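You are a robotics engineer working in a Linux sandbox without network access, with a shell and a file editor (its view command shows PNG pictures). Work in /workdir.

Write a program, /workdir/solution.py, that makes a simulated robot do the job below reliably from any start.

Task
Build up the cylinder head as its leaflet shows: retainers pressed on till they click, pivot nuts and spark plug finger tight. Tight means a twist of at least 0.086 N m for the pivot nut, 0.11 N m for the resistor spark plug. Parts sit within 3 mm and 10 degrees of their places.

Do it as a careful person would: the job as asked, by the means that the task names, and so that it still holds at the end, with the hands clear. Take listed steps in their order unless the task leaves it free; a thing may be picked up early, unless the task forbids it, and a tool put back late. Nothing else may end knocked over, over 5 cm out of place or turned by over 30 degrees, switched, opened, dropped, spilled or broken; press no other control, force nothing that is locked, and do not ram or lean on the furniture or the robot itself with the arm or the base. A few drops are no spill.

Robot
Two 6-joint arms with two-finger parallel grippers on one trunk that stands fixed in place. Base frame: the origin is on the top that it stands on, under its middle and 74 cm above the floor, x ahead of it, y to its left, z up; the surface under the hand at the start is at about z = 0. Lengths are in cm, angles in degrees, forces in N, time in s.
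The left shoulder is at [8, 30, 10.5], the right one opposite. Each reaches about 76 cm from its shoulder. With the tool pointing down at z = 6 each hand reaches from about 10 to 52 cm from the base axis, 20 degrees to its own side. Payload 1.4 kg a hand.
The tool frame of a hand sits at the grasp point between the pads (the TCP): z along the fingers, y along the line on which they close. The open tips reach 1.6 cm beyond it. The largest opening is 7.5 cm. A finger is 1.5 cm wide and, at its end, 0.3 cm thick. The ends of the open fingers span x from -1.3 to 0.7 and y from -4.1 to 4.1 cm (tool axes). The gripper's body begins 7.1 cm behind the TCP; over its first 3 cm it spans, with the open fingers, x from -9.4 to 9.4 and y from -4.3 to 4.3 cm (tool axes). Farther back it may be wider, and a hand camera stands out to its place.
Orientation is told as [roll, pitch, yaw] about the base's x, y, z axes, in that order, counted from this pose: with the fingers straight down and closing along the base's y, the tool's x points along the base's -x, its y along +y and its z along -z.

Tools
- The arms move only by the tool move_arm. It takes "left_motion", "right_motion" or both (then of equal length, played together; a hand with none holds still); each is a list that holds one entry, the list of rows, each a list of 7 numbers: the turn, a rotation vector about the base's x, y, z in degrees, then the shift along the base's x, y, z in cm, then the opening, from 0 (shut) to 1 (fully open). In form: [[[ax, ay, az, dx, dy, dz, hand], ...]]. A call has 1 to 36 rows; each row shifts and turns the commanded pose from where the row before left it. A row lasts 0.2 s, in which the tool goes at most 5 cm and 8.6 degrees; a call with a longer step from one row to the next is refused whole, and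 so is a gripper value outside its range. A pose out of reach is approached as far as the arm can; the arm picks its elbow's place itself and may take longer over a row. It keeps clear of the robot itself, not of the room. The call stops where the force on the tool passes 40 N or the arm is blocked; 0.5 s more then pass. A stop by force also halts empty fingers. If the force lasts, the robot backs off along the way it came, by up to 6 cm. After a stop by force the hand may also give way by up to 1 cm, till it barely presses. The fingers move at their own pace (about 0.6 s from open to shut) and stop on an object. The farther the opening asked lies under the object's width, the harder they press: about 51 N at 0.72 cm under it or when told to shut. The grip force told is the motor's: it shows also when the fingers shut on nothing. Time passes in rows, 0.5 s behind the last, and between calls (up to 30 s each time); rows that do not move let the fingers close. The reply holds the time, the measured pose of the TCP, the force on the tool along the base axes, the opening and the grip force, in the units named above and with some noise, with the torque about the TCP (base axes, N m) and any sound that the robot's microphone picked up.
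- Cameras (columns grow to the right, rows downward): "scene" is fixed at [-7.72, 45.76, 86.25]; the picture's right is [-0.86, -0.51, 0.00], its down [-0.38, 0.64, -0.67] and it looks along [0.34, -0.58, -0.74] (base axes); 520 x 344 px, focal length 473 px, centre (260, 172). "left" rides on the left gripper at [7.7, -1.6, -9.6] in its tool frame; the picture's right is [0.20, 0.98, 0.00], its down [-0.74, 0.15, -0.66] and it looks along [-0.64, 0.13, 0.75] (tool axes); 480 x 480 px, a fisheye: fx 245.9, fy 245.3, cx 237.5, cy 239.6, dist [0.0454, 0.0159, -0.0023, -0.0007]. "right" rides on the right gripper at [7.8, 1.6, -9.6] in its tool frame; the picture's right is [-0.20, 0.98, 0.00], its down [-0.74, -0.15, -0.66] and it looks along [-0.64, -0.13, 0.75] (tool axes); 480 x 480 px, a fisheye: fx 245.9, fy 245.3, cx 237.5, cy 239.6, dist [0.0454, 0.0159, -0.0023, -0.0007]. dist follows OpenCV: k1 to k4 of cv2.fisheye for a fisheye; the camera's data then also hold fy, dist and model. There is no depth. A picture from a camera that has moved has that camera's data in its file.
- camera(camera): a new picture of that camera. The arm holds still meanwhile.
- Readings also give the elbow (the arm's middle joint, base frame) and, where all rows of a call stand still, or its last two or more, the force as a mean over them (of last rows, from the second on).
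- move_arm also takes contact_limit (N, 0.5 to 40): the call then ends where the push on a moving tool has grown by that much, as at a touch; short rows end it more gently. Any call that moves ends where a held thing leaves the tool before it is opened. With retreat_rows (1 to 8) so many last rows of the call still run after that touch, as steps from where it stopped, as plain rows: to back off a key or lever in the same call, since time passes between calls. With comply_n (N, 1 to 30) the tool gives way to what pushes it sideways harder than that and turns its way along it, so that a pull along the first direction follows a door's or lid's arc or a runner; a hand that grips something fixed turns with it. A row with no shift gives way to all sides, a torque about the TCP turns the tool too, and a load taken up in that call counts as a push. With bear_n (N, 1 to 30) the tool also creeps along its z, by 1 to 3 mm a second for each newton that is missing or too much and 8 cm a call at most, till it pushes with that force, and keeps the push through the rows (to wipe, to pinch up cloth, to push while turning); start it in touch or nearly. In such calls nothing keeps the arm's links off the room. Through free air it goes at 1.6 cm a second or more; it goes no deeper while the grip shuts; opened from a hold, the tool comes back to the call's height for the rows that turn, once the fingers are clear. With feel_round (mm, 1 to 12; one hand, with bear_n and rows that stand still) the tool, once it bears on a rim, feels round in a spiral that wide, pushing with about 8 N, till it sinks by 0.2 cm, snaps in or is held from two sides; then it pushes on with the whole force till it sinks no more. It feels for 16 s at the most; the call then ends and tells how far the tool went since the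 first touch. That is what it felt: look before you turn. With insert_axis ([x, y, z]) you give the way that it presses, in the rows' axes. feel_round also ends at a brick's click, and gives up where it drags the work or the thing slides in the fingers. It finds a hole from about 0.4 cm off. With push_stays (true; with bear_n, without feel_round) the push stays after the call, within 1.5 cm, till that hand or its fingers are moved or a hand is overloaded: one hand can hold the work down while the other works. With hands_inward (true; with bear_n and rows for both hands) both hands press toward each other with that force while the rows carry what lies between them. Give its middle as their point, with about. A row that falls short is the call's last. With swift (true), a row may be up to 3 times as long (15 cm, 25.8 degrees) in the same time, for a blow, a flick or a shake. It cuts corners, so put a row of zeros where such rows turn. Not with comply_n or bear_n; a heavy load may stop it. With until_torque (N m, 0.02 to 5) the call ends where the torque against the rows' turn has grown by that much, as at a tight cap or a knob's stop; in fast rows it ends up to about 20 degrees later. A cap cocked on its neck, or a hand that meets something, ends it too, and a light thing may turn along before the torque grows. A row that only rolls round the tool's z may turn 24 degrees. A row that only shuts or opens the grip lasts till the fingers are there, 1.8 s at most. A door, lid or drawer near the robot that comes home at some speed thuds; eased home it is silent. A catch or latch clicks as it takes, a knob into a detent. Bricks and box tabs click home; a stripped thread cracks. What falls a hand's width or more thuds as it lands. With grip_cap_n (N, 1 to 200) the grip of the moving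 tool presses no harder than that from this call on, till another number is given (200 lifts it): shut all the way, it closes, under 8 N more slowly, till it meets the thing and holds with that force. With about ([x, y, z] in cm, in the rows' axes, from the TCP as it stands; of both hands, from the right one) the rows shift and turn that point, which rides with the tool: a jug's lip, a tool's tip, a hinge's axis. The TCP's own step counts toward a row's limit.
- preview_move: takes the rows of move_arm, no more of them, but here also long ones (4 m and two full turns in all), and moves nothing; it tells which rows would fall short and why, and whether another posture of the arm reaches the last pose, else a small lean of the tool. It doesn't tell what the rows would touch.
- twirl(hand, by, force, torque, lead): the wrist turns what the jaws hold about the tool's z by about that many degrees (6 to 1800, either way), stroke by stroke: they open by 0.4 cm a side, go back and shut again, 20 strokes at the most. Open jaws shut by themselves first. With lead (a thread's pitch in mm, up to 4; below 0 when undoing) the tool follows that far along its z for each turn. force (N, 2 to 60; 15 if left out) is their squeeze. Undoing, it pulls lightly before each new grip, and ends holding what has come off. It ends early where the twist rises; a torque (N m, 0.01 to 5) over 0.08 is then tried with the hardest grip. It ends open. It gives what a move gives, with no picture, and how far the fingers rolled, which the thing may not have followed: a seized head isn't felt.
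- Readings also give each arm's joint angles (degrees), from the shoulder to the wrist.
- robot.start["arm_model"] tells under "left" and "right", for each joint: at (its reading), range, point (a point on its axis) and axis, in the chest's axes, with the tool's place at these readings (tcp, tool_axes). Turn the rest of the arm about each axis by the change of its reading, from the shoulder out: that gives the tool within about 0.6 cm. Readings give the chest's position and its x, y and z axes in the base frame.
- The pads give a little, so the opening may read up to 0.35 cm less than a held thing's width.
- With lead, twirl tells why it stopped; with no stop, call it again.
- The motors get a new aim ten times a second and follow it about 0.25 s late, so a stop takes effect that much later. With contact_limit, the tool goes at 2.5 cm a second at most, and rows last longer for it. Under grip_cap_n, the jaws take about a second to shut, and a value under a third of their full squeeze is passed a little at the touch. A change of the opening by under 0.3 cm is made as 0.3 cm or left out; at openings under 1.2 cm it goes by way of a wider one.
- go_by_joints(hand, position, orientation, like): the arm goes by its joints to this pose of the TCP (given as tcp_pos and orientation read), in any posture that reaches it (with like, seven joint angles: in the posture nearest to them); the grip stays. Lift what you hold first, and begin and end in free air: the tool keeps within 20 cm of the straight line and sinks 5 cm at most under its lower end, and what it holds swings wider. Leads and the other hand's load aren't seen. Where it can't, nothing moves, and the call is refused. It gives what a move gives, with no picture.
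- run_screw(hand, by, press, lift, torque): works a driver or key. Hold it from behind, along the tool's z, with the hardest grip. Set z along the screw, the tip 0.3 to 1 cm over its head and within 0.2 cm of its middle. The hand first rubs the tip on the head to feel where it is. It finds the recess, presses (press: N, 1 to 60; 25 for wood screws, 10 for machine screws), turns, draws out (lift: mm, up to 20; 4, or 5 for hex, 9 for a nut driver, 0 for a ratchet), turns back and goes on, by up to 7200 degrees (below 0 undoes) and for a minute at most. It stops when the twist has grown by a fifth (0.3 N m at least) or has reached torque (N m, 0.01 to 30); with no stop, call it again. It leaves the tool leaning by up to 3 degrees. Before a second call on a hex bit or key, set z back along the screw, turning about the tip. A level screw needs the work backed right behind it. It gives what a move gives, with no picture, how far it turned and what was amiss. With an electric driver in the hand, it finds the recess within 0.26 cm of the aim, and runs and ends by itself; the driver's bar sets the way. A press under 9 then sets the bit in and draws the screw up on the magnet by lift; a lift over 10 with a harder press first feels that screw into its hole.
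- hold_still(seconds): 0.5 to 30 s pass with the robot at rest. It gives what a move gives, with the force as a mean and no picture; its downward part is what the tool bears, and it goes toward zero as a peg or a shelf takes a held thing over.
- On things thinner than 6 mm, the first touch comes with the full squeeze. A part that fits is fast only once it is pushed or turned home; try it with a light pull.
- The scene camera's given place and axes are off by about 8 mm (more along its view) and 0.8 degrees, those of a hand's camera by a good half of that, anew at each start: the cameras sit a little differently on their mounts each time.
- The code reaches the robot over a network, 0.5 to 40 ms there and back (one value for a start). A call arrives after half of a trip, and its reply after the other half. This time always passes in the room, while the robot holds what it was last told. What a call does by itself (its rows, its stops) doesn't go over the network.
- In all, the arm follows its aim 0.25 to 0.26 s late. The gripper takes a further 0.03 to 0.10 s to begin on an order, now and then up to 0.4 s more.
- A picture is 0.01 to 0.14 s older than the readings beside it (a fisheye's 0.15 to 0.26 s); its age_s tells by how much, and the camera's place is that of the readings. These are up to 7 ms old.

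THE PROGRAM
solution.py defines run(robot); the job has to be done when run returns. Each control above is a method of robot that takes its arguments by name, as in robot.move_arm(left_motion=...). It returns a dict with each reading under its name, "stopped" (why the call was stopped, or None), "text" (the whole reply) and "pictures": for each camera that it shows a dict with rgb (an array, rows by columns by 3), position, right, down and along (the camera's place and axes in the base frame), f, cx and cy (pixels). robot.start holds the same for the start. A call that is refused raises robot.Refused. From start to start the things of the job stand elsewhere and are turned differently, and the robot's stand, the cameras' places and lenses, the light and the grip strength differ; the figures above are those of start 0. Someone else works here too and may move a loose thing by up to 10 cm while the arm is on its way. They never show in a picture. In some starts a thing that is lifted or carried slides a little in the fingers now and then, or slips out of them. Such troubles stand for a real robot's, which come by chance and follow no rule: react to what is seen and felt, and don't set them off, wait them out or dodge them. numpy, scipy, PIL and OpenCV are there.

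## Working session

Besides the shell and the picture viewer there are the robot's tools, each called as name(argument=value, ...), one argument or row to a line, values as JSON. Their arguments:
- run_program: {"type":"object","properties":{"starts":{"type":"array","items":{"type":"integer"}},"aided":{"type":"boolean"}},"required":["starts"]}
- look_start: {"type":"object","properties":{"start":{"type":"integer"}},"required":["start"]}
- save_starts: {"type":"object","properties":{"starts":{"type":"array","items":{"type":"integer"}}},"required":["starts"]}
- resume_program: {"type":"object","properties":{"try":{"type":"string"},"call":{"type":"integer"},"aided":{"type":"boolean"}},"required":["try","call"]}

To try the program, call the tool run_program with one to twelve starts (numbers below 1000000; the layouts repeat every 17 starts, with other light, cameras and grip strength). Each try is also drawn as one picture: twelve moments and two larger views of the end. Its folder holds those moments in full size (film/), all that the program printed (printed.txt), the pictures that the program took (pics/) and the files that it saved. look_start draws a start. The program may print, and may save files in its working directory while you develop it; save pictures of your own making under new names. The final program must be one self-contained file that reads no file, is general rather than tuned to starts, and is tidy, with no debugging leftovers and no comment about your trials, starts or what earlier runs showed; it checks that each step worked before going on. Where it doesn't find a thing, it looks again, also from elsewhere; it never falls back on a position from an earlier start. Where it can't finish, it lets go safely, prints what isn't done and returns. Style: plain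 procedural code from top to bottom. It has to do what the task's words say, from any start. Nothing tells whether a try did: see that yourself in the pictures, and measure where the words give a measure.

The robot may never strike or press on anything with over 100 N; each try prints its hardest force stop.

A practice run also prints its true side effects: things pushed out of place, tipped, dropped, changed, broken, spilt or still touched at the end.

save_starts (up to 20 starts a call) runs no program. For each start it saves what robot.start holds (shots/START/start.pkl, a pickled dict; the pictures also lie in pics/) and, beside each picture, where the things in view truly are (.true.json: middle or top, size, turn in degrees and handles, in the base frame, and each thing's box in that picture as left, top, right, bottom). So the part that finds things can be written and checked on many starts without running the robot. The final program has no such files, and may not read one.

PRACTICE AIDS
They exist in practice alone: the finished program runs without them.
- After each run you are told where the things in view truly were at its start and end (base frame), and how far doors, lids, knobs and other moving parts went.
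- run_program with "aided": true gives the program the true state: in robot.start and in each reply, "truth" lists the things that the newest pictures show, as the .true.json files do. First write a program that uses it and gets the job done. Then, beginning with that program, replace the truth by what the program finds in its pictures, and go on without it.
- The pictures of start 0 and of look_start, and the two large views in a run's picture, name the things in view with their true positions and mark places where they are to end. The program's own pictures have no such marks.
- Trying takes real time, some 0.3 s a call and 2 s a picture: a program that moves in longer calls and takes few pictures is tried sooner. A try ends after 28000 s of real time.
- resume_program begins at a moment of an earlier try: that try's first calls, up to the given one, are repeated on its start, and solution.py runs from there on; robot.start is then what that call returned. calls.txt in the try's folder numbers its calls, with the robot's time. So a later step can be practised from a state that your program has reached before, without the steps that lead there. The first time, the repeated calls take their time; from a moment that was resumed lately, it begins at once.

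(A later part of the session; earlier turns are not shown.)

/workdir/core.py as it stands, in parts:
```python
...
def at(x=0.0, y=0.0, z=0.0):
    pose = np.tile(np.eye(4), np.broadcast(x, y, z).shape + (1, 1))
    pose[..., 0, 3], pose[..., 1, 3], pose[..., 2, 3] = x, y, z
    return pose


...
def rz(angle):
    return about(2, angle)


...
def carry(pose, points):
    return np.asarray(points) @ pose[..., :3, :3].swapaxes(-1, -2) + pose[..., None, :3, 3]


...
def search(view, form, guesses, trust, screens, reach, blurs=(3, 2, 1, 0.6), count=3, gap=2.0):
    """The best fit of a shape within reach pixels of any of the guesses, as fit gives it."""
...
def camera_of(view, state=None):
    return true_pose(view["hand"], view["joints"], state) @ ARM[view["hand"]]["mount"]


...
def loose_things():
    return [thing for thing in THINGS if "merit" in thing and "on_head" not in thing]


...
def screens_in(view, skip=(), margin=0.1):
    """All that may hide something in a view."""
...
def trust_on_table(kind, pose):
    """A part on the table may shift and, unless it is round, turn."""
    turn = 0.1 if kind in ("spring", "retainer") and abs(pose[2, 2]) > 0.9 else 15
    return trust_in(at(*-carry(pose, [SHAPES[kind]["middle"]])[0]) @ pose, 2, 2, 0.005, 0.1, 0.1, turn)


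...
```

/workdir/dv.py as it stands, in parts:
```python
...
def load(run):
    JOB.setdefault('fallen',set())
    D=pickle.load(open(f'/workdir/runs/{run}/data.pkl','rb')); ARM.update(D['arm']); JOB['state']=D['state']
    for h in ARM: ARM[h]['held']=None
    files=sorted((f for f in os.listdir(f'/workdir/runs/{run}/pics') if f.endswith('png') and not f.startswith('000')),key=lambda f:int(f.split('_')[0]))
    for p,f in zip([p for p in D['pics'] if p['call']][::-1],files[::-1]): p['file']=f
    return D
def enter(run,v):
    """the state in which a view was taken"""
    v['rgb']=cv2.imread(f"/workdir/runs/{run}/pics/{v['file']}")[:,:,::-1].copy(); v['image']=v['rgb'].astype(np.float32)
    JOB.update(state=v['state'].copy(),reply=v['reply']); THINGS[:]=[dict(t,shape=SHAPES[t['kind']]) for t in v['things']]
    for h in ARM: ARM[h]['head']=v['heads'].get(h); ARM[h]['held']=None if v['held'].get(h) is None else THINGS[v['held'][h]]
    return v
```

```bash
cd /workdir && cat src/e_find.py | sed -n 1,218p; cat t_pinch.py
```

```text
# ---------------------------------------------------------------- finding things

def onto_level(view, pixels, height):
    """Where the lines of sight through pixels meet a level."""
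    camera = camera_of(view)
    rays = to_rays(view, pixels) @ camera[:3, :3].T
    return camera[:3, 3] + rays * ((height - camera[2, 3]) / np.minimum(rays[:, 2:], -1e-3))


def colours_on_table(view, skip=()):
    """Where a picture should show bare table, and how much lighter, redder and yellower than the wood each pixel is."""
    grid = np.stack(np.meshgrid(np.arange(1.5, 480, 4), np.arange(1.5, 480, 4)), axis=-1).reshape(-1, 2)
    places = onto_level(view, grid, 0.5)
    seen = carry(inv(camera_of(view)), places)
    bare = in_picture(view, grid) & (norm(seen, axis=1) < 60) & (places[:, 0] > -4) & (places[:, 0] < 66) & (abs(places[:, 1]) < 57)
    bare[bare] = unhidden(seen[bare], screens_in(view, skip, 0.5))
    bare = bare.reshape(120, 120)
    red, green, blue = cv2.split(np.log(cv2.GaussianBlur(view["image"], (0, 0), 0.8) + 8))
    colours = np.dstack([(red + green + blue) / 3, red - green, green - blue])
    coarse = cv2.resize(colours, (120, 120), interpolation=cv2.INTER_AREA)
    wood = np.median(coarse[bare | ~bare.any()], axis=0)
    for _ in range(3):
        weights = (bare * np.exp(-0.5 * (((coarse - wood) / [0.5, 0.1, 0.08]) ** 2).sum(axis=2)) + 1e-6)[..., None]
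        wood = cv2.GaussianBlur(coarse * weights, (0, 0), 8) / cv2.GaussianBlur(weights, (0, 0), 8)[..., None]
    return bare.repeat(4, axis=0).repeat(4, axis=1), colours - cv2.resize(wood, (480, 480))


def patches(mask, least):
    """The pixels of each connected patch in a mask, the largest first."""
    count, labels, stats, _ = cv2.connectedComponentsWithStats(mask.astype(np.uint8))
    return [np.argwhere(labels == k)[:, ::-1] for k in 1 + np.argsort(-stats[1:, 4]) if stats[k, 4] >= least]


def silhouette(view, form, pose):
    mask, pixels = np.zeros((480, 480), np.uint8), to_pixels(view, carry(pose, form["corners"]))
    for corners in np.split(pixels, form["splits"]):
        cv2.fillConvexPoly(mask, cv2.convexHull((corners * 16).round().astype(np.int32)), 1, cv2.LINE_8, 4)
    return mask > 0


def metal_in(colours, brass):
    """The pixels of brass, or those of steel."""
    light, red, yellow = cv2.split(colours)
    glare = (light > 0.2) & (red < -0.1) & (yellow > red + 0.02)
    mask = (yellow > 0.13) | glare if brass else ((yellow < -0.11) & ~glare) | ((light < -0.9) & (yellow < 0.05))
    return cv2.morphologyEx(mask.astype(np.uint8), cv2.MORPH_CLOSE, np.ones((5, 5))) > 0


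def trust_on_table(kind, pose):
    """A part on the table may shift and, unless it is round, turn."""
    turn = 0.1 if kind in ("spring", "retainer") and abs(pose[2, 2]) > 0.9 else 15
    return trust_in(at(*-carry(pose, [SHAPES[kind]["middle"]])[0]) @ pose, 2, 2, 0.005, 0.1, 0.1, turn)


def covering(view, form, pose, patch):
    """The pose, slid over the table, at which a shape covers a part of a patch best."""
    mask, drawn = np.zeros((480, 480), np.uint8), silhouette(view, form, pose).astype(np.uint8)
    mask[patch[:, 1], patch[:, 0]] = 1
    left, top, width, height = cv2.boundingRect(cv2.dilate(drawn, np.ones((7, 7))))
    if not width:
        return pose
    corner = cv2.minMaxLoc(cv2.matchTemplate(mask, drawn[top:top + height, left:left + width], cv2.TM_CCOEFF))[3]
    camera, middle = camera_of(view), carry(pose, [form["middle"]])
    pixel = to_pixels(view, middle)[0]
    before, after = onto_level(view, [pixel, pixel + corner - [left, top]], carry(camera, middle)[0, 2])
    return inv(camera) @ at(*after - before) @ camera @ pose


def recognise(view, patch, metal, bare, brass, whole):
    """The part that explains a patch of metal best, as a whole or else in part: its merit, kind and pose."""
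    camera, screens, found = camera_of(view), screens_in(view, loose_things()), [(0, None, None)]
    for kind, rest in [(kind, rest) for kind, part in PARTS.items() if part["brass"] == brass
                       for rest in part["rests"][:None if kind in JOB["fallen"] else kind != "rod"]]:
        form, trust = SHAPES[kind], trust_on_table(kind, rest)
        middle = carry(rest, [form["middle"]])[0]
        place = onto_level(view, [patch.mean(axis=0)], middle[2])[0]
        turns = ROUND[:1] if len(PARTS[kind]["turns"]) > 1 and abs(rest[2, 2]) > 0.9 else ROUND
        guesses = inv(camera) @ at(*place[:2]) @ rz(turns) @ at(*-middle[:2]) @ rest
        size = len(patch) / (silhouette(view, form, guesses[0]).sum() + 1)
        if 0.3 < size < 3 if whole else size > 1.25:
            guesses = guesses if whole else [covering(view, form, guess, patch) for guess in guesses]
            pose, score, _ = search(view, form, guesses, trust, screens, 6, count=4, gap=1.5)
            drawn = silhouette(view, form, pose)
            around = cv2.dilate(drawn.astype(np.uint8), np.ones((11, 11))) > 0
            around[patch[:, 1], patch[:, 0]] |= whole
            overlap = (drawn & metal & bare).sum() / (((drawn | metal & around) & bare).sum() + 1)
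            found.append(((score + overlap - 0.1 * (not whole)) * (shown_share(view, form, pose, screens) > 0.88), kind, camera @ pose))
    return max(found, key=lambda result: result[0])


def blueness_in(view):
    """How much bluer than the wood each pixel is."""
    red, _, blue = cv2.split(cv2.GaussianBlur(view["image"], (0, 0), 1) + 10)
    return (np.log(blue / red) - np.median(np.log(blue / red))) * (blue > 25)


def spot_head(view, level):
    """Seeks the head by the rim of its blue plate. Gives its pose in the camera's frame and that pose's weight, or None."""
    camera, form, blue = camera_of(view), SHAPES["head"], blueness_in(view) > level
    rim = rounded(-8.9, 4.8, 6.1, 0.3, 0.8)[[3, 10, 17, 24]]
    rim = np.linspace(rim, np.roll(rim, 1, axis=0), 12).reshape(-1, 3)
    blueness, guesses = cv2.GaussianBlur(blue.astype(np.float32), (0, 0), 2), []
    shifts = at(*np.mgrid[-11:11:0.7, -11:11:0.7].reshape(2, -1))
    for patch in patches(blue, 150)[:2]:
        place = onto_level(view, [patch.mean(axis=0)], 0.8)[0]
        for yaw in range(0, 360, 10):
            poses = inv(camera) @ at(*place[:2]) @ shifts @ rz(yaw) @ at(2)
            near = rim[unhidden(carry(poses[len(poses) // 2], rim + [0, 0, 0.3]), [(form, poses[len(poses) // 2], -0.2)])]
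            if len(near):
                pixels = to_pixels(view, carry(poses, near).reshape(-1, 3)).reshape(len(poses), -1, 2)
                scores = cv2.remap(blueness, pixels.astype(np.float32), None, cv2.INTER_LINEAR).sum(axis=1)
                guesses.append((scores.max(), poses[scores.argmax()]))
    guesses = [guess for _, guess in sorted(guesses, key=lambda guess: -guess[0])[:20]]
    if not guesses:
        return None
    screens = screens_in(view, things_of("head"))
    pose, score, told = search(view, form, guesses, within(3, 3, 2, 3, 3, 10), screens, 12, (5, 3, 2, 1, 0.6), 12, 3)
    return (pose, told) if score > 0.55 and shown_share(view, form, pose, screens) > 0.7 else None


def spot_leaflet(view):
    """Seeks the leaflet round the largest white patches. Gives its pose in the camera's frame, or None."""
    white = (blueness_in(view) > 0.42) & (view["image"][..., 0] > np.median(view["image"][..., 0]))
    white = cv2.morphologyEx(white.astype(np.uint8), cv2.MORPH_OPEN, np.ones((5, 5)))
    camera, form = camera_of(view), SHAPES["leaflet"]
    guesses = [inv(camera) @ at(*onto_level(view, [patch.mean(axis=0)], 12)[0, :2]) @ rz(yaw) @ at(x, y)
               for patch in patches(white, 2000)[:2] for yaw, x, y in product(range(-40, 41, 10), (-3, 2, 7), (-6, 0, 6))]
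    if not guesses:
        return None
    screens = screens_in(view, things_of("leaflet"))
    pose, score, _ = search(view, form, guesses, within(9, 9, 2, 2, 2, 10), screens, 30, (8, 5, 3, 2, 1, 0.6), 10, 4)
    return pose if score > 0.65 and shown_share(view, form, pose, screens) > 0.6 else None


def spot_stand(view):
    """Seeks the stand for the rods round each dark patch that may be its spare hole. Gives its score and pose."""
    (bare, colours), camera, screens = colours_on_table(view), camera_of(view), screens_in(view)
    form, guesses = SHAPES["stand"], []
    for patch in patches(bare & (colours[..., 0] < -0.45) & (colours[..., 2] > -0.1), 25)[:8]:
        place = onto_level(view, [patch.mean(axis=0)], 2.6)[0]
        if 0.6 < len(patch) * (norm(place - camera[:3, 3]) / view["f"]) ** 2 < 2.5:
            guesses += list(inv(camera) @ at(*place[:2]) @ rz(np.arange(0, 360, 6)) @ at(0, 6.6))
    guesses = [guess for guess in guesses if shown_share(view, form, guess, screens) > 0.8]
    if not guesses:
        return 0.0, None
    pose, score, _ = search(view, form, guesses, within(1, 1, 0.02, 0.1, 0.1, 5), screens, 1.5)
    return score, camera @ pose


def see_in_stand(view, rod, reach):
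    """Corrects the poses of the stand and of a rod in it. Gives the share of the rod's edges that were found."""
    camera, stand = camera_of(view), things_of("stand")[0]
    pose, score, _ = search(view, stand["shape"], [inv(camera) @ stand["pose"]], trust_on_table("stand", stand["pose"]),
                            screens_in(view, [stand]), reach)
    if score > 0.4:
        for thing in [stand, *[thing for thing in THINGS if "hole" in thing]][::-1]:
            thing["pose"] = camera @ pose @ inv(stand["pose"]) @ thing["pose"]
    upright = inv(camera) @ stand["pose"] @ at(0, rod["hole"], 0.4)
    pose, score, _ = search(view, rod["shape"], [upright], within(0.03, 0.03, 0.005, 1.5, 1.5, 0.1), screens_in(view, [rod]), 0,
                            (8, 5, 3, 2, 1, 0.6))
    rod["pose"] = camera @ pose
    return score


def sharpness(view, points):
    """How well a view shows each point on the table, from 0 (hidden or far) to 1."""
    camera = camera_of(view)
    seen = carry(inv(camera), points)
    distance = norm(seen, axis=1)
    merit = ((42 - distance) / 18).clip(0, 1) * (((camera[2, 3] - points[:, 2]) / distance - 0.5) / 0.25).clip(0, 1)
    merit *= in_picture(view, (to_pixels(view, seen) - 240) * 1.12 + 240)
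    merit[merit > 0] *= unhidden(seen[merit > 0], screens_in(view, loose_things(), 1.0))
    return merit


def note_part(merit, kind, pose):
    """Lists a part that was seen, unless a likelier one is listed in its place."""
    middle = carry(pose, [SHAPES[kind]["middle"]])
    rivals = [thing for thing in loose_things() if norm((middle_of(thing) - middle[0])[:2]) < 1.9
              or distances_to(SHAPES[kind], carry(inv(pose), [middle_of(thing)]))[0] < 0
              or distances_to(thing["shape"], carry(inv(place_of(thing)), middle))[0] < 0]
    if all(merit > thing["merit"] for thing in rivals):
        THINGS[:] = things_but(rivals)
        add_thing(kind, pose=pose, merit=merit)


def scan(view):
    """Brings the list of loose parts up to date by a view. Gives the places of all the metal that it shows."""
    (bare, colours), camera, places = colours_on_table(view, loose_things()), camera_of(view), [np.full(3, 999.0)]
    for brass in (True, False):
        metal = metal_in(colours, brass)
        queue = patches(metal & bare, 12)
        for patch in queue:
            place = onto_level(view, [patch.mean(axis=0)], 0.8)[0]
            distance = norm(place - camera[:3, 3])
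            if not 0.6 < len(patch) * (distance / view["f"]) ** 2 < 60:
                continue
            places.append(place)
            for whole in (True, False) if distance < 34 and camera[2, 3] - 0.8 > 0.65 * distance else ():
                merit, kind, pose = recognise(view, patch, metal, bare, brass, whole)
                if merit > 1.3:
                    note_part(merit, kind, pose)
                    drawn = cv2.dilate(silhouette(view, SHAPES[kind], inv(camera) @ pose).astype(np.uint8), np.ones((7, 7)))
                    left = patch[drawn[patch[:, 1], patch[:, 0]] == 0]
                    queue += [left] * (0.2 < len(left) / len(patch) < 0.9)
                    break
    for thing in loose_things():
        middle = middle_of(thing) * [1, 1, 0] + [0, 0, 0.8]
        if norm(places - middle, axis=1).min() > 3.5 and sharpness(view, middle[None])[0] > 0.4:
            forget(thing)
    for y in set(ROD_HOLES) - {thing.get("hole") for thing in THINGS} if "rod" in JOB["fallen"] else ():
        rod = add_thing("rod", pose=things_of("stand")[0]["pose"] @ at(0, y, 0.4), hole=y)
        in_sight = shown_share(view, rod["shape"], inv(camera) @ rod["pose"], screens_in(view, [rod])) > 0.65
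        if not (in_sight and norm(middle_of(rod) - camera[:3, 3]) < 30 and see_in_stand(view, rod, 8) > 0.6):
            forget(rod)
    return places
from dv import *
import glob,collections
out=collections.defaultdict(list)
for run in sorted(glob.glob('runs/034_*')):
    run=run.split('/')[1]; D=load(run)
    for v in D['pics']:
        h=v['hand']
        if v['held'].get(h) is None or 'locate' not in v['tag']: continue
        t=v['things'][v['held'][h]]
        if v['width']<0.5*t['width']: continue
        f=[f for f in v['fits'] if f[0]==t['kind']]
        if not f: continue
        pose=v['mount']@f[-1][1]
        d=distances_to(hand_shape(round(v['width']+.1,1)),carry(pose,SHAPES[t['kind']]['dots'])).min()
        out[t['kind']].append((round(d,2),run[9:],v['call']))
for k,l in [("retainer",out["retainer"])]: l.sort(); print(k,len(l),l[len(l)//2][0],[(float(a),b,c) for a,b,c in l[-12:]])
```

```bash
cd /workdir && cat src/h_fit.py
```

```text
# ---------------------------------------------------------------- fitting parts on the head

def watch(hand, thing, across, drops):
    """Sets a hand's camera to look at a part on or over the head, across the line of sight of a hand's camera.

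    The other arm may then sink by each of the drops.
    """
    target = np.maximum(place_of(thing)[:3, 3] - [0, 0, 1], [-np.inf, -np.inf, DECK + 1])
    sight, room = unit(target - (tool_now(across) @ ARM[across]["mount"])[:3, 3]), room_for(hand, drops=drops)
    postures = viewpoints(hand, target, 17, 30, 10000, (0, 65))
    rays = target - (true_pose(hand, postures) @ ARM[hand]["mount"])[:, :3, 3]
    merits = norm(np.cross(sight, unit(rays)), axis=1) ** 2 / norm(rays, axis=1) * (abs(unit(rays)[:, 2] + 0.5) < 0.25)
    offers = []
    for merit, posture in sorted(zip(merits, postures), key=lambda offer: -offer[0]):
        if merit > 0 and len(offers) < 30 and gap_at(hand, posture, room, FULL_OPENING) > 2:
            view = view_from(hand, posture)
            back, screens = inv(camera_of(view)), screens_in(view, [thing, *things_of("head")])
            shares = [shown_share(view, seen["shape"], back @ place_of(seen), screens) for seen in (thing, *things_of("head"))]
            offers.append((merit * shares[0] * shares[1], posture))
    for _, posture in sorted(offers, key=lambda offer: -offer[0])[:4]:
        if travel(hand, true_pose(hand, posture), FULL_OPENING) and see_head(look(hand), learn=True):
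            return True
    return False


def look_at_head(hand, watched, thing):
    """A view by a hand, and the further views that fit takes: that of the other hand if it watches."""
    own = look(hand)
    see_head(own)
    if not watched:
        return own, []
    side = look(other_than(hand))
    link = inv(camera_of(side)) @ ARM[side["hand"]]["head"] @ inv(ARM[hand]["head"]) @ camera_of(own)
    return own, [(side, link, screens_in(side, [thing]))]


def locate(hand, watched):
    """The held part's pose on the head, as the cameras show it."""
    see_in_hand(*look_at_head(hand, watched, ARM[hand]["held"]))
    return held_on_head(hand)


def see_seated(hand, thing, watched):
    """The share of its edges that a part shows at its place on the head; zero if it is off that place."""
    own, others = look_at_head(hand, watched, thing)
    seat, form = inv(camera_of(own)) @ ARM[hand]["head"] @ thing["on_head"], thing.get("detail", thing["shape"])
    pose, score, _ = fit(own, form, seat, within(0.15, 0.15, 0.3, 3, 3, 10), screens_in(own, [thing]), (3, 2, 1, 0.6), gap=1.5, others=others)
    offset = to_step(inv(seat) @ pose)
    return score * (norm(offset[:2]) < 0.6 and -0.7 < offset[2] < 0.35)


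def seated(hand, thing, watched, likely):
    """Whether a part is at its place on the head, as seen from here or from elsewhere. An unlikely one has to show well twice."""
    scores = [0, see_seated(hand, thing, watched)]
    for attempt in range(4):
        if (max(scores) if likely else sorted(scores)[-2] - 0.05) > PARTS[thing["kind"]]["shows"]:
            return True
        park(other_than(hand))
        if attempt < 3 and watch(hand, thing, hand, (0,)):
            scores.append(see_seated(hand, thing, False))
    return False


def held_on_head(hand):
    return inv(ARM[hand]["head"]) @ place_of(ARM[hand]["held"])


def tool_for(hand, seat, height):
    """The tool's pose that has the held part straight over its seat at a height."""
    return ARM[hand]["head"] @ at(z=height - seat[2, 3]) @ seat @ inv(ARM[hand]["held"]["in_hand"])


def align(hand, seat, height, watched):
    """Brings the held part straight over its seat at a height."""
    for attempt in range(6):
        seen = locate(hand, watched)
        if attempt and norm((seen - seat)[:2, 3]) < 0.06 + 0.015 * attempt and abs(seen[2, 3] - height) < 0.3 and norm(seen[:2, 2]) < 0.03:
            return
        if holds(hand):
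            settle(hand, tool_for(hand, seat, height), ARM[hand]["held"]["in_hand"][:3, 3], 0.07)


def wiggle(hand, seat, radius, lift):
    """Moves the held part to and fro across its seat's axis, in turning directions, while it sinks slowly from so far above."""
    tool, heights = tool_now(hand), np.arange(lift, -1, -0.012)
    shift = ARM[hand]["head"][:3, :2] @ (seat - held_on_head(hand))[:2, 3]
    strokes = np.arange(len(heights))[::-1] / 6
    follow(hand, joints_for(hand, at(*shift) @ at(*radius * np.sin(np.pi * strokes) * [np.cos(0.6 * strokes), np.sin(0.6 * strokes)], heights) @ tool))


def pass_gates(hand, seat, watched):
    """Lowers the aligned part past each height at which it may catch, wiggling it where it does. True once it is down."""
    part = PARTS[ARM[hand]["held"]["kind"]]
    for gate in part["gates"]:
        if not lower(hand, max(held_on_head(hand)[2, 3] - gate + 0.9, 0)):
            return False
        for radius, lift in ((0.5 * ("tight" in part), -0.3), (0.6, 0.7), (0.85, 0.7)):
            if radius:
                wiggle(hand, seat, radius, lift)
            seen = locate(hand, watched)
            if not holds(hand) or norm((seen - seat)[:2, 3]) > 0.6 or norm(seen[:2, 2]) > 0.2:
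                return False
            if seen[2, 3] < gate - (0.45 if "tight" in part and radius < 0.8 else 0.28):
                break
        else:
            return False
    return True


def choose_seat(hand, place):
    """The pose on the head in which a hand best fits the part that it holds, or None if it reaches none."""
    thing, room = ARM[hand]["held"], room_for(hand, drops=())
    part, seats = PARTS[thing["kind"]], seats_at(thing["kind"], place)
    tools, rises = head_pose() @ seats @ inv(thing["in_hand"]), (0, part["gates"][0] - part["seat"] + 1.5)
    costs = [cost + min(crowding(hand, tool, rises, room, opening_for(thing["width"])), 50) if cost < np.inf else cost
             for cost, tool in zip(strain(hand, tools, rises), tools)]
    return seats[np.argmin(costs)] if min(costs) < np.inf else None


def insert(hand, seat):
    """Lowers the held part onto its seat and lets it go. False if it doesn't get there: it is then lifted off again, or lost."""
    arm, thing = ARM[hand], ARM[hand]["held"]
    hover, arm["head"] = PARTS[thing["kind"]]["gates"][0] + 0.55, head_pose()
    way = hover + 1 - seat[2, 3]
    park(other_than(hand))
    if not travel(hand, tool_for(hand, seat, hover + 1)) or not holds(hand):
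        return False
    see_head(look(hand), learn=True)
    watched = watch(other_than(hand), thing, hand, (-3, 0, way / 2, way))
    for _ in range(3):
        align(hand, seat, hover, watched)
        down = holds(hand) and pass_gates(hand, seat, watched)
        if holds(hand) and not down:
            slide(hand, at(z=hover + 1 - held_on_head(hand)[2, 3]) @ tool_now(hand), 0.5)
        if down or not holds(hand):
            rising = max(hover - held_on_head(hand)[2, 3], 2.5)
            thing["on_head"] = at(z=-2.8) @ seat if thing["kind"] == "rod" else seat
            let_go(hand, rising)
            if seated(hand, thing, watched, down):
                return True
            lose(thing, middle_of(thing), fallen=True)
            break
        if strain(hand, tool_for(hand, seat, seat[2, 3]), (0, way)) == np.inf:
            break
    return False


def pressing_turns(hand, place):
    """The turns of the tool over a retainer, the point of the fingertips that presses in each, and what each costs."""
    turns = downward(*np.mgrid[0:360:15, 10:31:5].reshape(2, -1))
    tip, room = np.array([0.6, 0, 1.46]), room_for(hand, drops=())
    room = cKDTree(room.data[norm(carry(inv(head_pose()), room.data)[:, :2] - place, axis=1) > 1.3])
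    tools = head_pose() @ at(*place, 11.6) @ turns @ at(*-tip)
    costs = [cost + crowding(hand, tool, (0, 3), room, 1.15) + 0.005 * norm(to_step(inv(tool_now(hand)) @ tool)[3:]) if cost < np.inf else cost
             for cost, tool in zip(strain(hand, tools, (0, 4)), tools)]
    return turns, tip, np.array(costs)


def bear_down(hand, point):
    """Pushes straight down with a point of the tool, ever harder, till something clicks, and eases off. True if it clicked."""
    arm, joints, clicks = ARM[hand], joints_now(hand), JOB["clicks"]
    start = read_joints(hand, arm["command"])
    lever = carry(read_pose(hand, joints + 0.01 * np.eye(6)), [point])[:, 0, 2] - carry(read_pose(hand, joints), [point])[0, 2]
    for force in (5, 10, 15, 20, 25, 30, 34, 38):
        command = read_pose(hand, start - force * np.degrees(lever) / STIFFNESS)
        if not send(hand, between(arm["command"], command, 4), [arm["grip"]] * 4) or JOB["clicks"] > clicks:
            break
    send(hand, between(arm["command"], read_pose(hand, start), 8), [arm["grip"]] * 8)
    return JOB["clicks"] > clicks


def press(hand, place):
    """Presses a retainer home with the fingertips on both sides of the valve's stem. True once it clicks."""
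    turns, tip, costs = pressing_turns(hand, place)
    ARM[hand]["head"] = head_pose()

    def tips_at(height):
        return ARM[hand]["head"] @ at(*place, height) @ turn @ at(*-tip)

    for _ in range(6):
        turn = turns[costs.argmin()]
        costs += 0.5 * (norm(turns - turn, axis=(1, 2)) < 0.7)
        park(other_than(hand))
        if costs.min() < np.inf and travel(hand, tips_at(14.5), 1.15):
            slide(hand, tips_at(13))
            see_head(look(hand))
            clicked = settle(hand, tips_at(13), tip, 0.06) < 0.3 and lower(hand, 1.2) and bear_down(hand, tip)
            slide(hand, tips_at(15.5))
            if clicked:
                return True
    return False


def turning_pose(thing, yaw, lean, height=0.0):
    """The tool's pose on the head that has the pads so high above the hexagon of a nut or the plug."""
    return at(*thing["on_head"][:3, 3]) @ at(z=PARTS[thing["kind"]]["hexagon"] + height) @ downward(yaw, lean) @ at(z=-1.15)


def clearing_height(thing):
    """How high above its hexagon the pads are clear of a part."""
    return thing["shape"]["corners"][:, 2].max() - PARTS[thing["kind"]]["hexagon"] + 1.5


def choose_turn(hand, thing):
    """The cost, the lean, and the yaws from which and by which a hand can best turn a hexagon, stroke by stroke."""
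    yaws, drop = np.arange(180, -180, -10), thing["on_head"][2, 3] - PARTS[thing["kind"]]["tight"]
    opening, room, offers = opening_for(thing["width"]), room_for(hand, [thing], drops=()), []
    for lean in range(5, 41, 5):
        tools = head_pose() @ turning_pose(thing, yaws, lean, -drop)
        costs = np.array([cost + crowding(hand, tool, (0, drop), room, opening) if cost < np.inf else cost
                          for cost, tool in zip(strain(hand, tools, (0, drop + clearing_height(thing))), tools)])
        for first, span in product(range(len(yaws)), (60, 120)):
            offers.append((np.roll(costs, -first)[:span // 10 + 1].max() + 2 * (span < 120), lean, yaws[first], span))
    return min(offers)


def screw(hand, thing, lean, first, span):
    """Turns a nut or the plug till it twice in a row resists more than its twist. True once it does."""
    arm, part, opening = ARM[hand], PARTS[thing["kind"]], opening_for(thing["width"])

    def tool_at(yaw, height):
        return arm["head"] @ turning_pose(thing, yaw, lean, height)

    clear, arm["head"] = clearing_height(thing), head_pose()
    park(other_than(hand))
    if not travel(hand, tool_at(first, clear), opening):
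        return False
    see_head(look(hand), learn=True)
    settle(hand, tool_at(first, 0.95))
    lower(hand, 1)
    resisted = tight = False
    for _ in range(11 * 360 // span):
        set_grip(hand, 0, 3, grip_cap_n=part["force"])
        if width_now(hand) < 0.7 * thing["width"]:
            break
        turns = np.linspace(0, span, 19)[1:]
        follow(hand, joints_for(hand, tool_at(first - turns, -0.35)), until_torque=part["twist"])
        turned = to_step(tool_at(first, 0) @ inv(tool_now(hand)))[5]
        tight, resisted = resisted and bool(JOB["reply"]["stopped"]) and turned < 85, bool(JOB["reply"]["stopped"])
        thing["on_head"] = at(z=max(-PITCH * turned / 360, part["tight"] - thing["on_head"][2, 3])) @ thing["on_head"]
        set_grip(hand, opening, 1)
        if tight:
            break
        follow(hand, joints_for(hand, tool_at(first - np.linspace(turned, 0, int(abs(turned) / 7.5) + 2)[1:], -0.05)))
    set_grip(hand, opening, 1)
    rise(hand, clear)
    return tight


def tighten(thing):
    """Screws a nut or the plug down, in another way each time that fails. True once it is tight and seen to be down."""
    for _ in range(5):
        cost, lean, first, span, hand = min((*choose_turn(hand, thing), hand) for hand in HANDS)
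        if cost == np.inf:
            return False
        if screw(hand, thing, lean, first, span):
            thing["on_head"] = at(z=PARTS[thing["kind"]]["tight"] - thing["on_head"][2, 3]) @ thing["on_head"]
            if seated(hand, thing, False, True):
                return True
        shun(hand, head_pose() @ turning_pose(thing, first - span / 2, lean))
    return False


def fasten(hand, thing, place):
    """Presses a seated retainer home or screws a nut or the plug down. Other parts just rest."""
    if thing["kind"] == "retainer":
        return press(hand, place) or press(other_than(hand), place)
    return "tight" not in PARTS[thing["kind"]] or tighten(thing)


def fit_part(kind, place):
    """One step of the leaflet. True once it is done."""
    for hand in HANDS:
        ARM[hand]["shunned"] = []
    for attempt in range(10):
        hand = fetch(kind, place)
        if hand is None:
            return False
        thing, seat = ARM[hand]["held"], choose_seat(hand, place)
        if seat is not None and insert(hand, seat):
            if fasten(hand, thing, place):
                return True
            if seated(hand, thing, False, False):
                return False
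            lose(thing, middle_of(thing), fallen=True)
        elif seat is not None and holds(hand):
            shun(hand, head_pose() @ seat @ inv(thing["in_hand"]))
        if attempt % 2 or seat is None or not holds(hand):
            empty_hand(hand)
    return False


def find_all():
    """Finds the head, the stand and the loose parts. False if the head or the stand isn't found."""
    views = find_head()
    if not views or not find_stand(views):
        return False
    survey(PARTS, head_pose()[:3, 3], views)
    return True


def run(robot):
    steps = [(kind, place) for kind, part in PARTS.items() for place in part["places"]]
    begin(robot)
    if find_all():
        while steps and fit_part(*steps[0]):
            steps.pop(0)
    for hand in HANDS:
        empty_hand(hand)
        park(hand)
    if steps:
        print("Not done:", ", ".join(PARTS[kind]["name"] for kind, _ in steps))
```

```bash
cd /workdir && ls runs | tr '\n' ' ' | tail -c 900; echo; cat > t_rev.py <<'E'
from dv import *
import glob,collections
out=collections.defaultdict(list)
for run in sorted(glob.glob('runs/'+sys.argv[1])):
    run=run.split('/')[1]; D=load(run); seen=set()
    for v in D['pics']:
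        if not v['tag'].endswith('reach_for') or 'file' not in v: continue
        f=[f for f in v['fits'] if f[0] in('rocker','guide','nut','plug')]
        if not f: continue
        enter(run,v); cam=camera_of(v); kind=f[-1][0]
        thing=min([t for t in loose_things() if t['kind']==kind],key=lambda t:norm((t['pose']-cam@f[-1][1])[:3,3]))
        form=thing['shape']; screens=screens_in(v,[thing]); P=cam@f[-1][1]
        mid=carry(P,[form['middle']])[0]
        R=at(*mid)@rz(180)@at(*-mid)@P
        p,s,_=search(v,form,[inv(cam)@R],trust_on_table(kind,R),screens,12,gap=1.5)
        out[kind].append((round(f[-1][2]-s,2),round(f[-1][2],2),round(s,2),run[9:],v['call']))
for k,l in out.items():
    l.sort(); print(k,len(l),'median',l[len(l)//2][:3]); print('  ',[(float(a),float(b),float(c),d,e) for a,b,c,d,e in l[:14]])
E
export OMP_NUM_THREADS=1; (python t_rev.py '037_*' > p1.txt 2>&1 &); python t_rev.py '034_*' > p2.txt 2>&1; sleep 5; cat p1.txt p2.txt
```

```text
2 025_start2 026_start17 026_start20 027_start18 027_start19 027_start21 027_start22 027_start23 027_start24 027_start25 027_start26 028_start6 029_start0 029_start1 029_start10 029_start11 029_start12 029_start2 029_start3 029_start4 029_start5 029_start6 029_start7 029_start9 030_start27 030_start28 030_start29 030_start30 030_start31 030_start32 030_start33 030_start34 030_start35 030_start36 030_start37 030_start38 031_start8 032_start13 032_start14 032_start15 032_start27 032_start28 032_start29 032_start30 032_start31 032_start36 032_start37 032_start38 032_start8 033_start0 034_start27 034_start30 034_start36 034_start37 034_start39 034_start40 034_start41 034_start42 034_start43 034_start44 034_start45 034_start46 035_start42 036_start42 037_start47 037_start48 037_start49 037_start50 037_start51 037_start52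 037_start53 037_start54 037_start55 037_start56 037_start57 037_start58 
guide 74 median (np.float64(0.36), np.float64(0.77), np.float64(0.42))
   [(-0.11, 0.18, 0.28, '48', 50), (0.02, 0.11, 0.09, '58', 74), (0.17, 0.6, 0.44, '51', 53), (0.24, 0.63, 0.38, '56', 108), (0.26, 0.68, 0.42, '51', 64), (0.26, 0.68, 0.42, '56', 124), (0.26, 0.7, 0.44, '56', 127), (0.26, 0.74, 0.48, '55', 56), (0.27, 0.7, 0.42, '56', 122), (0.27, 0.75, 0.47, '55', 75), (0.28, 0.66, 0.38, '49', 79), (0.29, 0.75, 0.46, '53', 98), (0.3, 0.69, 0.39, '49', 72), (0.3, 0.77, 0.47, '50', 107)]
rocker 144 median (np.float64(0.17), np.float64(0.66), np.float64(0.49))
   [(-0.2, 0.5, 0.7, '50', 608), (-0.18, 0.47, 0.64, '50', 611), (-0.18, 0.54, 0.72, '50', 606), (-0.16, 0.38, 0.54, '49', 577), (-0.13, 0.43, 0.56, '49', 591), (-0.1, 0.41, 0.51, '49', 572), (-0.1, 0.55, 0.65, '50', 595), (-0.06, 0.46, 0.52, '49', 586), (-0.05, 0.56, 0.61, '50', 591), (-0.04, 0.49, 0.53, '49', 584), (-0.02, 0.54, 0.57, '50', 589), (-0.01, 0.5, 0.51, '49', 570), (0.01, 0.04, 0.04, '52', 428), (0.02, 0.55, 0.52, '49', 617)]
nut 85 median (np.float64(0.19), np.float64(0.72), np.float64(0.53))
   [(0.01, 0.38, 0.37, '51', 957), (0.06, 0.4, 0.34, '58', 737), (0.08, 0.48, 0.4, '56', 760), (0.08, 0.6, 0.51, '56', 757), (0.08, 0.65, 0.57, '47', 697), (0.08, 0.65, 0.57, '53', 688), (0.09, 0.55, 0.46, '50', 850), (0.1, 0.47, 0.38, '58', 734), (0.1, 0.64, 0.54, '49', 876), (0.1, 0.72, 0.61, '50', 719), (0.11, 0.54, 0.42, '58', 732), (0.11, 0.56, 0.45, '50', 828), (0.11, 0.56, 0.45, '56', 622), (0.12, 0.58, 0.46, '50', 822)]
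plug 43 median (np.float64(0.31), np.float64(0.69), np.float64(0.38))
   [(0.17, 0.61, 0.44, '51', 1232), (0.17, 0.66, 0.49, '47', 820), (0.2, 0.69, 0.49, '55', 839), (0.24, 0.58, 0.34, '49', 1025), (0.25, 0.56, 0.31, '50', 989), (0.25, 0.68, 0.42, '55', 837), (0.25, 0.69, 0.44, '55', 843), (0.26, 0.54, 0.29, '49', 1023), (0.27, 0.6, 0.33, '49', 1029), (0.27, 0.61, 0.34, '55', 858), (0.27, 0.7, 0.43, '47', 815), (0.27, 0.72, 0.45, '47', 817), (0.28, 0.61, 0.33, '50', 987), (0.28, 0.67, 0.39, '53', 820)]
guide 51 median (np.float64(0.37), np.float64(0.77), np.float64(0.4))
   [(0.15, 0.72, 0.56, '30', 104), (0.16, 0.51, 0.36, '36', 128), (0.22, 0.72, 0.51, '30', 102), (0.23, 0.66, 0.44, '39', 87), (0.25, 0.75, 0.5, '27', 75), (0.26, 0.76, 0.5, '27', 69), (0.27, 0.7, 0.42, '45', 70), (0.29, 0.66, 0.37, '39', 84), (0.29, 0.66, 0.37, '41', 155), (0.3, 0.73, 0.43, '30', 109), (0.3, 0.75, 0.45, '43', 87), (0.3, 0.81, 0.52, '36', 146), (0.31, 0.74, 0.43, '42', 81), (0.31, 0.75, 0.45, '27', 71)]
rocker 106 median (np.float64(0.17), np.float64(0.69), np.float64(0.52))
   [(-0.07, 0.1, 0.16, '44', 685), (-0.05, 0.39, 0.43, '30', 618), (-0.01, 0.12, 0.13, '36', 516), (-0.0, 0.42, 0.42, '30', 663), (0.02, 0.05, 0.03, '40', 456), (0.03, 0.41, 0.38, '30', 661), (0.06, 0.77, 0.71, '46', 796), (0.07, 0.61, 0.54, '27', 528), (0.07, 0.72, 0.66, '46', 804), (0.08, 0.47, 0.39, '30', 645), (0.08, 0.7, 0.62, '43', 478), (0.08, 0.75, 0.67, '43', 473), (0.09, 0.63, 0.54, '41', 521), (0.09, 0.64, 0.55, '40', 426)]
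nut 97 median (np.float64(0.17), np.float64(0.69), np.float64(0.52))
   [(-0.06, 0.5, 0.57, '30', 898), (-0.01, 0.55, 0.56, '36', 803), (0.04, 0.44, 0.39, '39', 826), (0.05, 0.43, 0.38, '41', 779), (0.05, 0.6, 0.55, '30', 895), (0.06, 0.56, 0.49, '39', 823), (0.07, 0.63, 0.56, '36', 634), (0.08, 0.6, 0.52, '43', 537), (0.1, 0.67, 0.57, '45', 777), (0.11, 0.64, 0.53, '30', 876), (0.11, 0.68, 0.56, '40', 523), (0.11, 0.7, 0.59, '45', 775), (0.12, 0.45, 0.33, '39', 653), (0.12, 0.61, 0.49, '30', 878)]
plug 58 median (np.float64(0.27), np.float64(0.67), np.float64(0.4))
   [(0.13, 0.64, 0.51, '30', 1185), (0.13, 0.64, 0.52, '30', 1182), (0.15, 0.64, 0.5, '30', 1180), (0.18, 0.67, 0.5, '45', 933), (0.19, 0.61, 0.42, '42', 1005), (0.21, 0.58, 0.37, '27', 867), (0.21, 0.61, 0.4, '42', 999), (0.22, 0.58, 0.37, '44', 1048), (0.22, 0.63, 0.4, '42', 1001), (0.23, 0.61, 0.38, '45', 938), (0.23, 0.63, 0.4, '45', 935), (0.23, 0.7, 0.47, '45', 955), (0.24, 0.61, 0.36, '27', 860), (0.24, 0.67, 0.43, '46', 1111)]
```

```bash
cd /workdir && cat lg.sh; ./lg.sh 037_start49 555 660 | cut -c1-190; cat src/e_survey.py | sed -n 1,200p | grep -n "^def " 
```

```text
#!/bin/bash
# lg.sh RUN from to
awk -v a=$2 -v b=$3 '{n=substr($1,2)+0} /^\[/ && n>=a && n<=b' runs/$1/log.txt | sed -E 's/ +/ /g; s/locate (left|right) (True|False) -> //; s/F \[[^]]*\] //; s/; the commanded pose is now the measured one//' | cut -c1-${4:-150}
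[555] see_on_table left rocker 8 -> True 0.75 [26.04 -3.93 0.85] 
[557] feel_table left rocker -> True 2.51 
[558] see_on_table left rocker 5 -> True 0.73 [25.83 -3.88 1.2 ] 
[562] pick left rocker {} -> True w 1.83 T[25.7, -4.1, 4.0] y-122.0 t1 z[3.1, 4.9] 
[563] ! move_arm insert/travel ['stopped in row 5 (left hand): the held thing left the tool']
[563] travel left [36.97 18.43 17.14] -> False NO WAY 
[563] insert left [ 0. 2.1 12.1] -> False 
[564] empty_hand left -> None 
[567] survey (rocker) [31.24 5.2 14.62] -> None 
[567] choose_move rocker (0,2.10) -> (inf,None,None,None) 
[567] choose_clearing rocker -> (right,{}) 
[570] see_on_table right rocker 25 -> True 0.50 [30.6 3.1 0.85] 
[572] see_on_table right rocker 8 -> True 0.41 [30.82 2.95 0.85] 
[576] feel_table right rocker -> True 1.25 
[577] see_on_table right rocker 5 -> False 0.38 [30.74 2.49 0.99] T[30.5, 3.5, 0.9] y176.0 t0 z[0.0, 1.7] 
[580] pick right rocker {} -> False w 3.12 T[30.5, 3.5, 0.9] y176.0 t0 z[0.0, 1.7] 
[580] empty_hand right -> None 
[580] make_room rocker -> True 
[582] survey (rocker) [30.74 2.49 0.85] -> None 
[582] choose_move rocker (0,2.10) -> (inf,None,None,None) 
[582] choose_clearing rocker -> (right,{}) 
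[584] see_on_table right rocker 25 -> True 0.49 [30.84 3.19 0.85] 
[586] see_on_table right rocker 8 -> True 0.46 [30.61 3.12 0.84] 
[590] feel_table right rocker -> True 1.20 
[591] see_on_table right rocker 5 -> True 0.43 [30.85 3.11 0.99] 
[599] pick right rocker {} -> True w 1.83 T[30.8, 3.4, 3.4] y174.0 t1 z[2.4, 4.3] 
[605] set_down right [ 33.58 -29.27 2.93] -> True 
[605] empty_hand right -> None 
[605] make_room rocker -> True 
[607] survey (rocker) [ 35.03 -30.38 2.99] -> None 
[607] choose_move rocker (0,2.10) -> (inf,None,None,None) 
[607] choose_clearing rocker -> (left,{}) 
[610] see_on_table left rocker 25 -> True 0.70 [ 32.89 -28.08 0.85] 
[612] see_on_table left rocker 8 -> True 0.67 [ 33.09 -28.21 0.85] 
[616] feel_table left rocker -> True 1.37 
[617] see_on_table left rocker 5 -> True 0.55 [ 32.15 -27. 1.27] 
[625] pick left rocker {} -> True w 1.83 T[32.1, -27.4, 3.9] y-147.0 t179 z[3.0, 4.8] 
[630] set_down left [31.27 40.42 2.93] -> True 
[630] empty_hand left -> None 
[630] make_room rocker -> True 
[632] survey (rocker) [32.24 39.99 2.99] -> None 
[632] choose_move rocker (0,2.10) -> (9.20,left,{},[32.05 39.92 0. ]) at [30.53 41.01 0.85] lean 0 skew 0.0 w 1.94 
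[634] see_on_table left rocker 25 -> True 0.70 [30.44 41.06 0.85] 
[636] see_on_table left rocker 8 -> True 0.71 [30.42 41.13 0.85] 
[638] feel_table left rocker -> True 2.32 
[639] see_on_table left rocker 5 -> True 0.70 [30.28 41.17 1.04] 
[643] pick left rocker {} -> True w 1.83 T[30.4, 40.6, 4.2] y60.0 t1 z[3.3, 5.1] 
[648] see_on_table left rocker 15 -> True 0.67 [31.7 40.41 0.85] 
[648] set_down left [32.05 39.92 0. ] -> True 
[648] empty_hand left -> None 
[648] choose_move rocker (0,2.10) -> (4.85,left,{},None) at [31.7 40.41 0.85] lean 15 skew 0.0 w 1.94 
[651] see_on_table left rocker 25 -> True 0.76 [31.78 40.3 0.84] 
[653] see_on_table left rocker 8 -> True 0.75 [31.68 40.34 0.84] 
[655] feel_table left rocker -> True 2.19 
[656] see_on_table left rocker 5 -> True 0.74 [31.7 40.4 1. ] 
5:def begin(robot):
23:def viewpoints(hand, target, nearest, farthest, count, leans=(-30, 40)):
34:def view_from(hand, joints):
39:def outlooks(hand):
48:def look_out(hand):
65:def calibrate_arm(hand, count=7):
84:def place_leaflet(view, pose, margin):
91:def find_head():
111:def table_spots():
120:def next_view(spots, interest):
135:def find_stand(views):
155:def survey(kinds, near, views=()):
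```

```bash
cd /workdir && cat show.py; rm -f v/a.png; python show.py 037_start49 570,572,577,584,586,591,617,619 4 2>&1 | tail -3
```

```text
"""show.py RUN calls cols [crop radius] -> v/a.png ; calls: python expr of call numbers, or a:b"""
from dv import *
run=sys.argv[1]; D=load(run); P=D['pics']; a=sys.argv[2]; cols=int(sys.argv[3]); R=int(sys.argv[4]) if len(sys.argv)>4 else 0
P=[p for p in P if int(a.split(':')[0])<=p['call']<=int(a.split(':')[1])] if ':' in a else [p for p in P if p['call'] in list(eval(a+','))]
I=[]; S=400 if cols>3 else 480
for v in P:
    enter(run,v); im=v['rgb'][:,:,::-1]; k=4 if R else 2; im=cv2.resize(im,None,fx=k,fy=k,interpolation=cv2.INTER_CUBIC); c=np.array([240,300.])
    for kind,pose,score in v['fits']:
        if kind=='hand' or kind=='coil' and score<max(f[2] for f in v['fits'] if f[0]=='coil'): continue
        kind=kind.replace('coil','spring')
        e=edge_points(v,SHAPES[kind],pose,[],2.5 if R else 3)
        if not os.environ.get('BARE'):
            for p in e['pixels']: cv2.circle(im,tuple(((p+.5)*k-.5).round().astype(int).tolist()),1,(0,255,0) if kind=='head' else (0,0,255),-1)
        if len(e['pixels']): c=e['pixels'].mean(0)
    if R:
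        c=c.clip(R,480-R).astype(int); im=im[(c[1]-R)*k:(c[1]+R)*k,(c[0]-R)*k:(c[0]+R)*k]
    im=cv2.resize(im,(S,S),interpolation=cv2.INTER_AREA)
    cv2.putText(im,f"{v['call']} {v['hand'][0]} {v['tag']} "+' '.join(f'{s:.2f}' for _,_,s in v['fits'][-3:]),(3,S-6),0,.45,(0,255,255),1); I.append(im)
I+=[0*I[0]]*(-len(I)%cols)
cv2.imwrite('/workdir/v/a.png',np.vstack([np.hstack(I[k:k+cols]) for k in range(0,len(I),cols)]))
```

```bash
cd /workdir && rm -f v/a.png; python show.py 037_start49 570,572,577,584,586,591,610,617 4 60 2>&1 | tail -3; cat src/e_survey.py | sed -n 108,170p
```

```text
    return sum(views.values(), []) if len(views) == 2 else None


def table_spots():
    """Points all over the part of the table that the hands reach."""
    spots = np.array([(x, y, 0.7) for x in np.arange(-2, 62, 1.5) for y in np.arange(-54, 55, 1.5)])
    free = np.min([norm(spots[:, :2] - ARM[hand]["base"], axis=1) for hand in HANDS], axis=0) < 56
    for thing in things_but(loose_things()):
        free &= distances_to(thing["shape"], carry(inv(place_of(thing)), spots)) > 0.8
    return spots[free]


def next_view(spots, interest):
    """Takes a picture of as many interesting spots as can be seen at once. Gives the views taken."""
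    offers, rooms = [], {hand: room_for(hand, drops=()) for hand in HANDS}
    for target in spots[JOB["random"].choice(len(spots), 8, p=interest / interest.sum())]:
        for hand in HANDS:
            for posture in viewpoints(hand, target, max(JOB["floor"] + 10, 18), 32, 400)[:8]:
                offers.append((sharpness(view_from(hand, posture), spots) ** 2 @ interest, hand, posture))
    for _, hand, posture in sorted(offers, key=lambda offer: -offer[0]):
        if gap_at(hand, posture, rooms[hand], FULL_OPENING) > 2.5:
            park(other_than(hand))
            if travel(hand, true_pose(hand, posture), FULL_OPENING):
                return [look(hand)]
    return []


def find_stand(views):
    """Finds the stand with its rods, in the views or in further ones that are added to them."""
    spots, found, new = table_spots(), [], list(views)
    interest = np.exp(-norm(spots - head_pose()[:3, 3], axis=1) / 15)
    for _ in range(25):
        for view in new:
            found.append(spot_stand(view))
            interest *= 0.3 ** sharpness(view, spots)
        score, pose = max(found, key=lambda result: result[0])
        if score > 0.7:
            add_thing("stand", pose=pose)
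            for y in ROD_HOLES:
                add_thing("rod", pose=pose @ at(0, y, 0.4), hole=y)
            JOB["floor"] = 3
            return True
        new = next_view(spots, interest)
        views += new
    return False


def survey(kinds, near, views=()):
    """Looks over the table, beginning near a point, till all parts of these kinds are accounted for."""
    spots, metal = table_spots(), []
    seen, likely = np.zeros(len(spots)), np.exp(-norm(spots[:, :2] - near[:2], axis=1) / 12)
    for _ in range(45):
        for view in views:
            seen += sharpness(view, spots)
            metal += scan(view)
        sure = [thing for thing in loose_things()
                if thing["merit"] > 1.5 or seen[norm(spots - middle_of(thing), axis=1).argmin()] > 1 + 15 * (1.52 - thing["merit"])]
        doubtful = things_but(sure + things_but(loose_things()))
        if all(len([thing for thing in things_but(doubtful) if thing["kind"] == kind]) >= len(PARTS[kind]["places"]) for kind in kinds):
            break
        known = cKDTree(np.concatenate([carry(thing["pose"], thing["shape"]["dots"]) for thing in sure] + [[[999, 0, 0]]]))
        hints = [place for place in metal if known.query(place)[0] > 1.8] + [middle_of(thing) for thing in doubtful] + [[999, 0, 0]]
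        views = next_view(spots, (likely + 5 * (cKDTree(hints).query(spots)[0] < 1.6)) * 0.25 ** seen)
```

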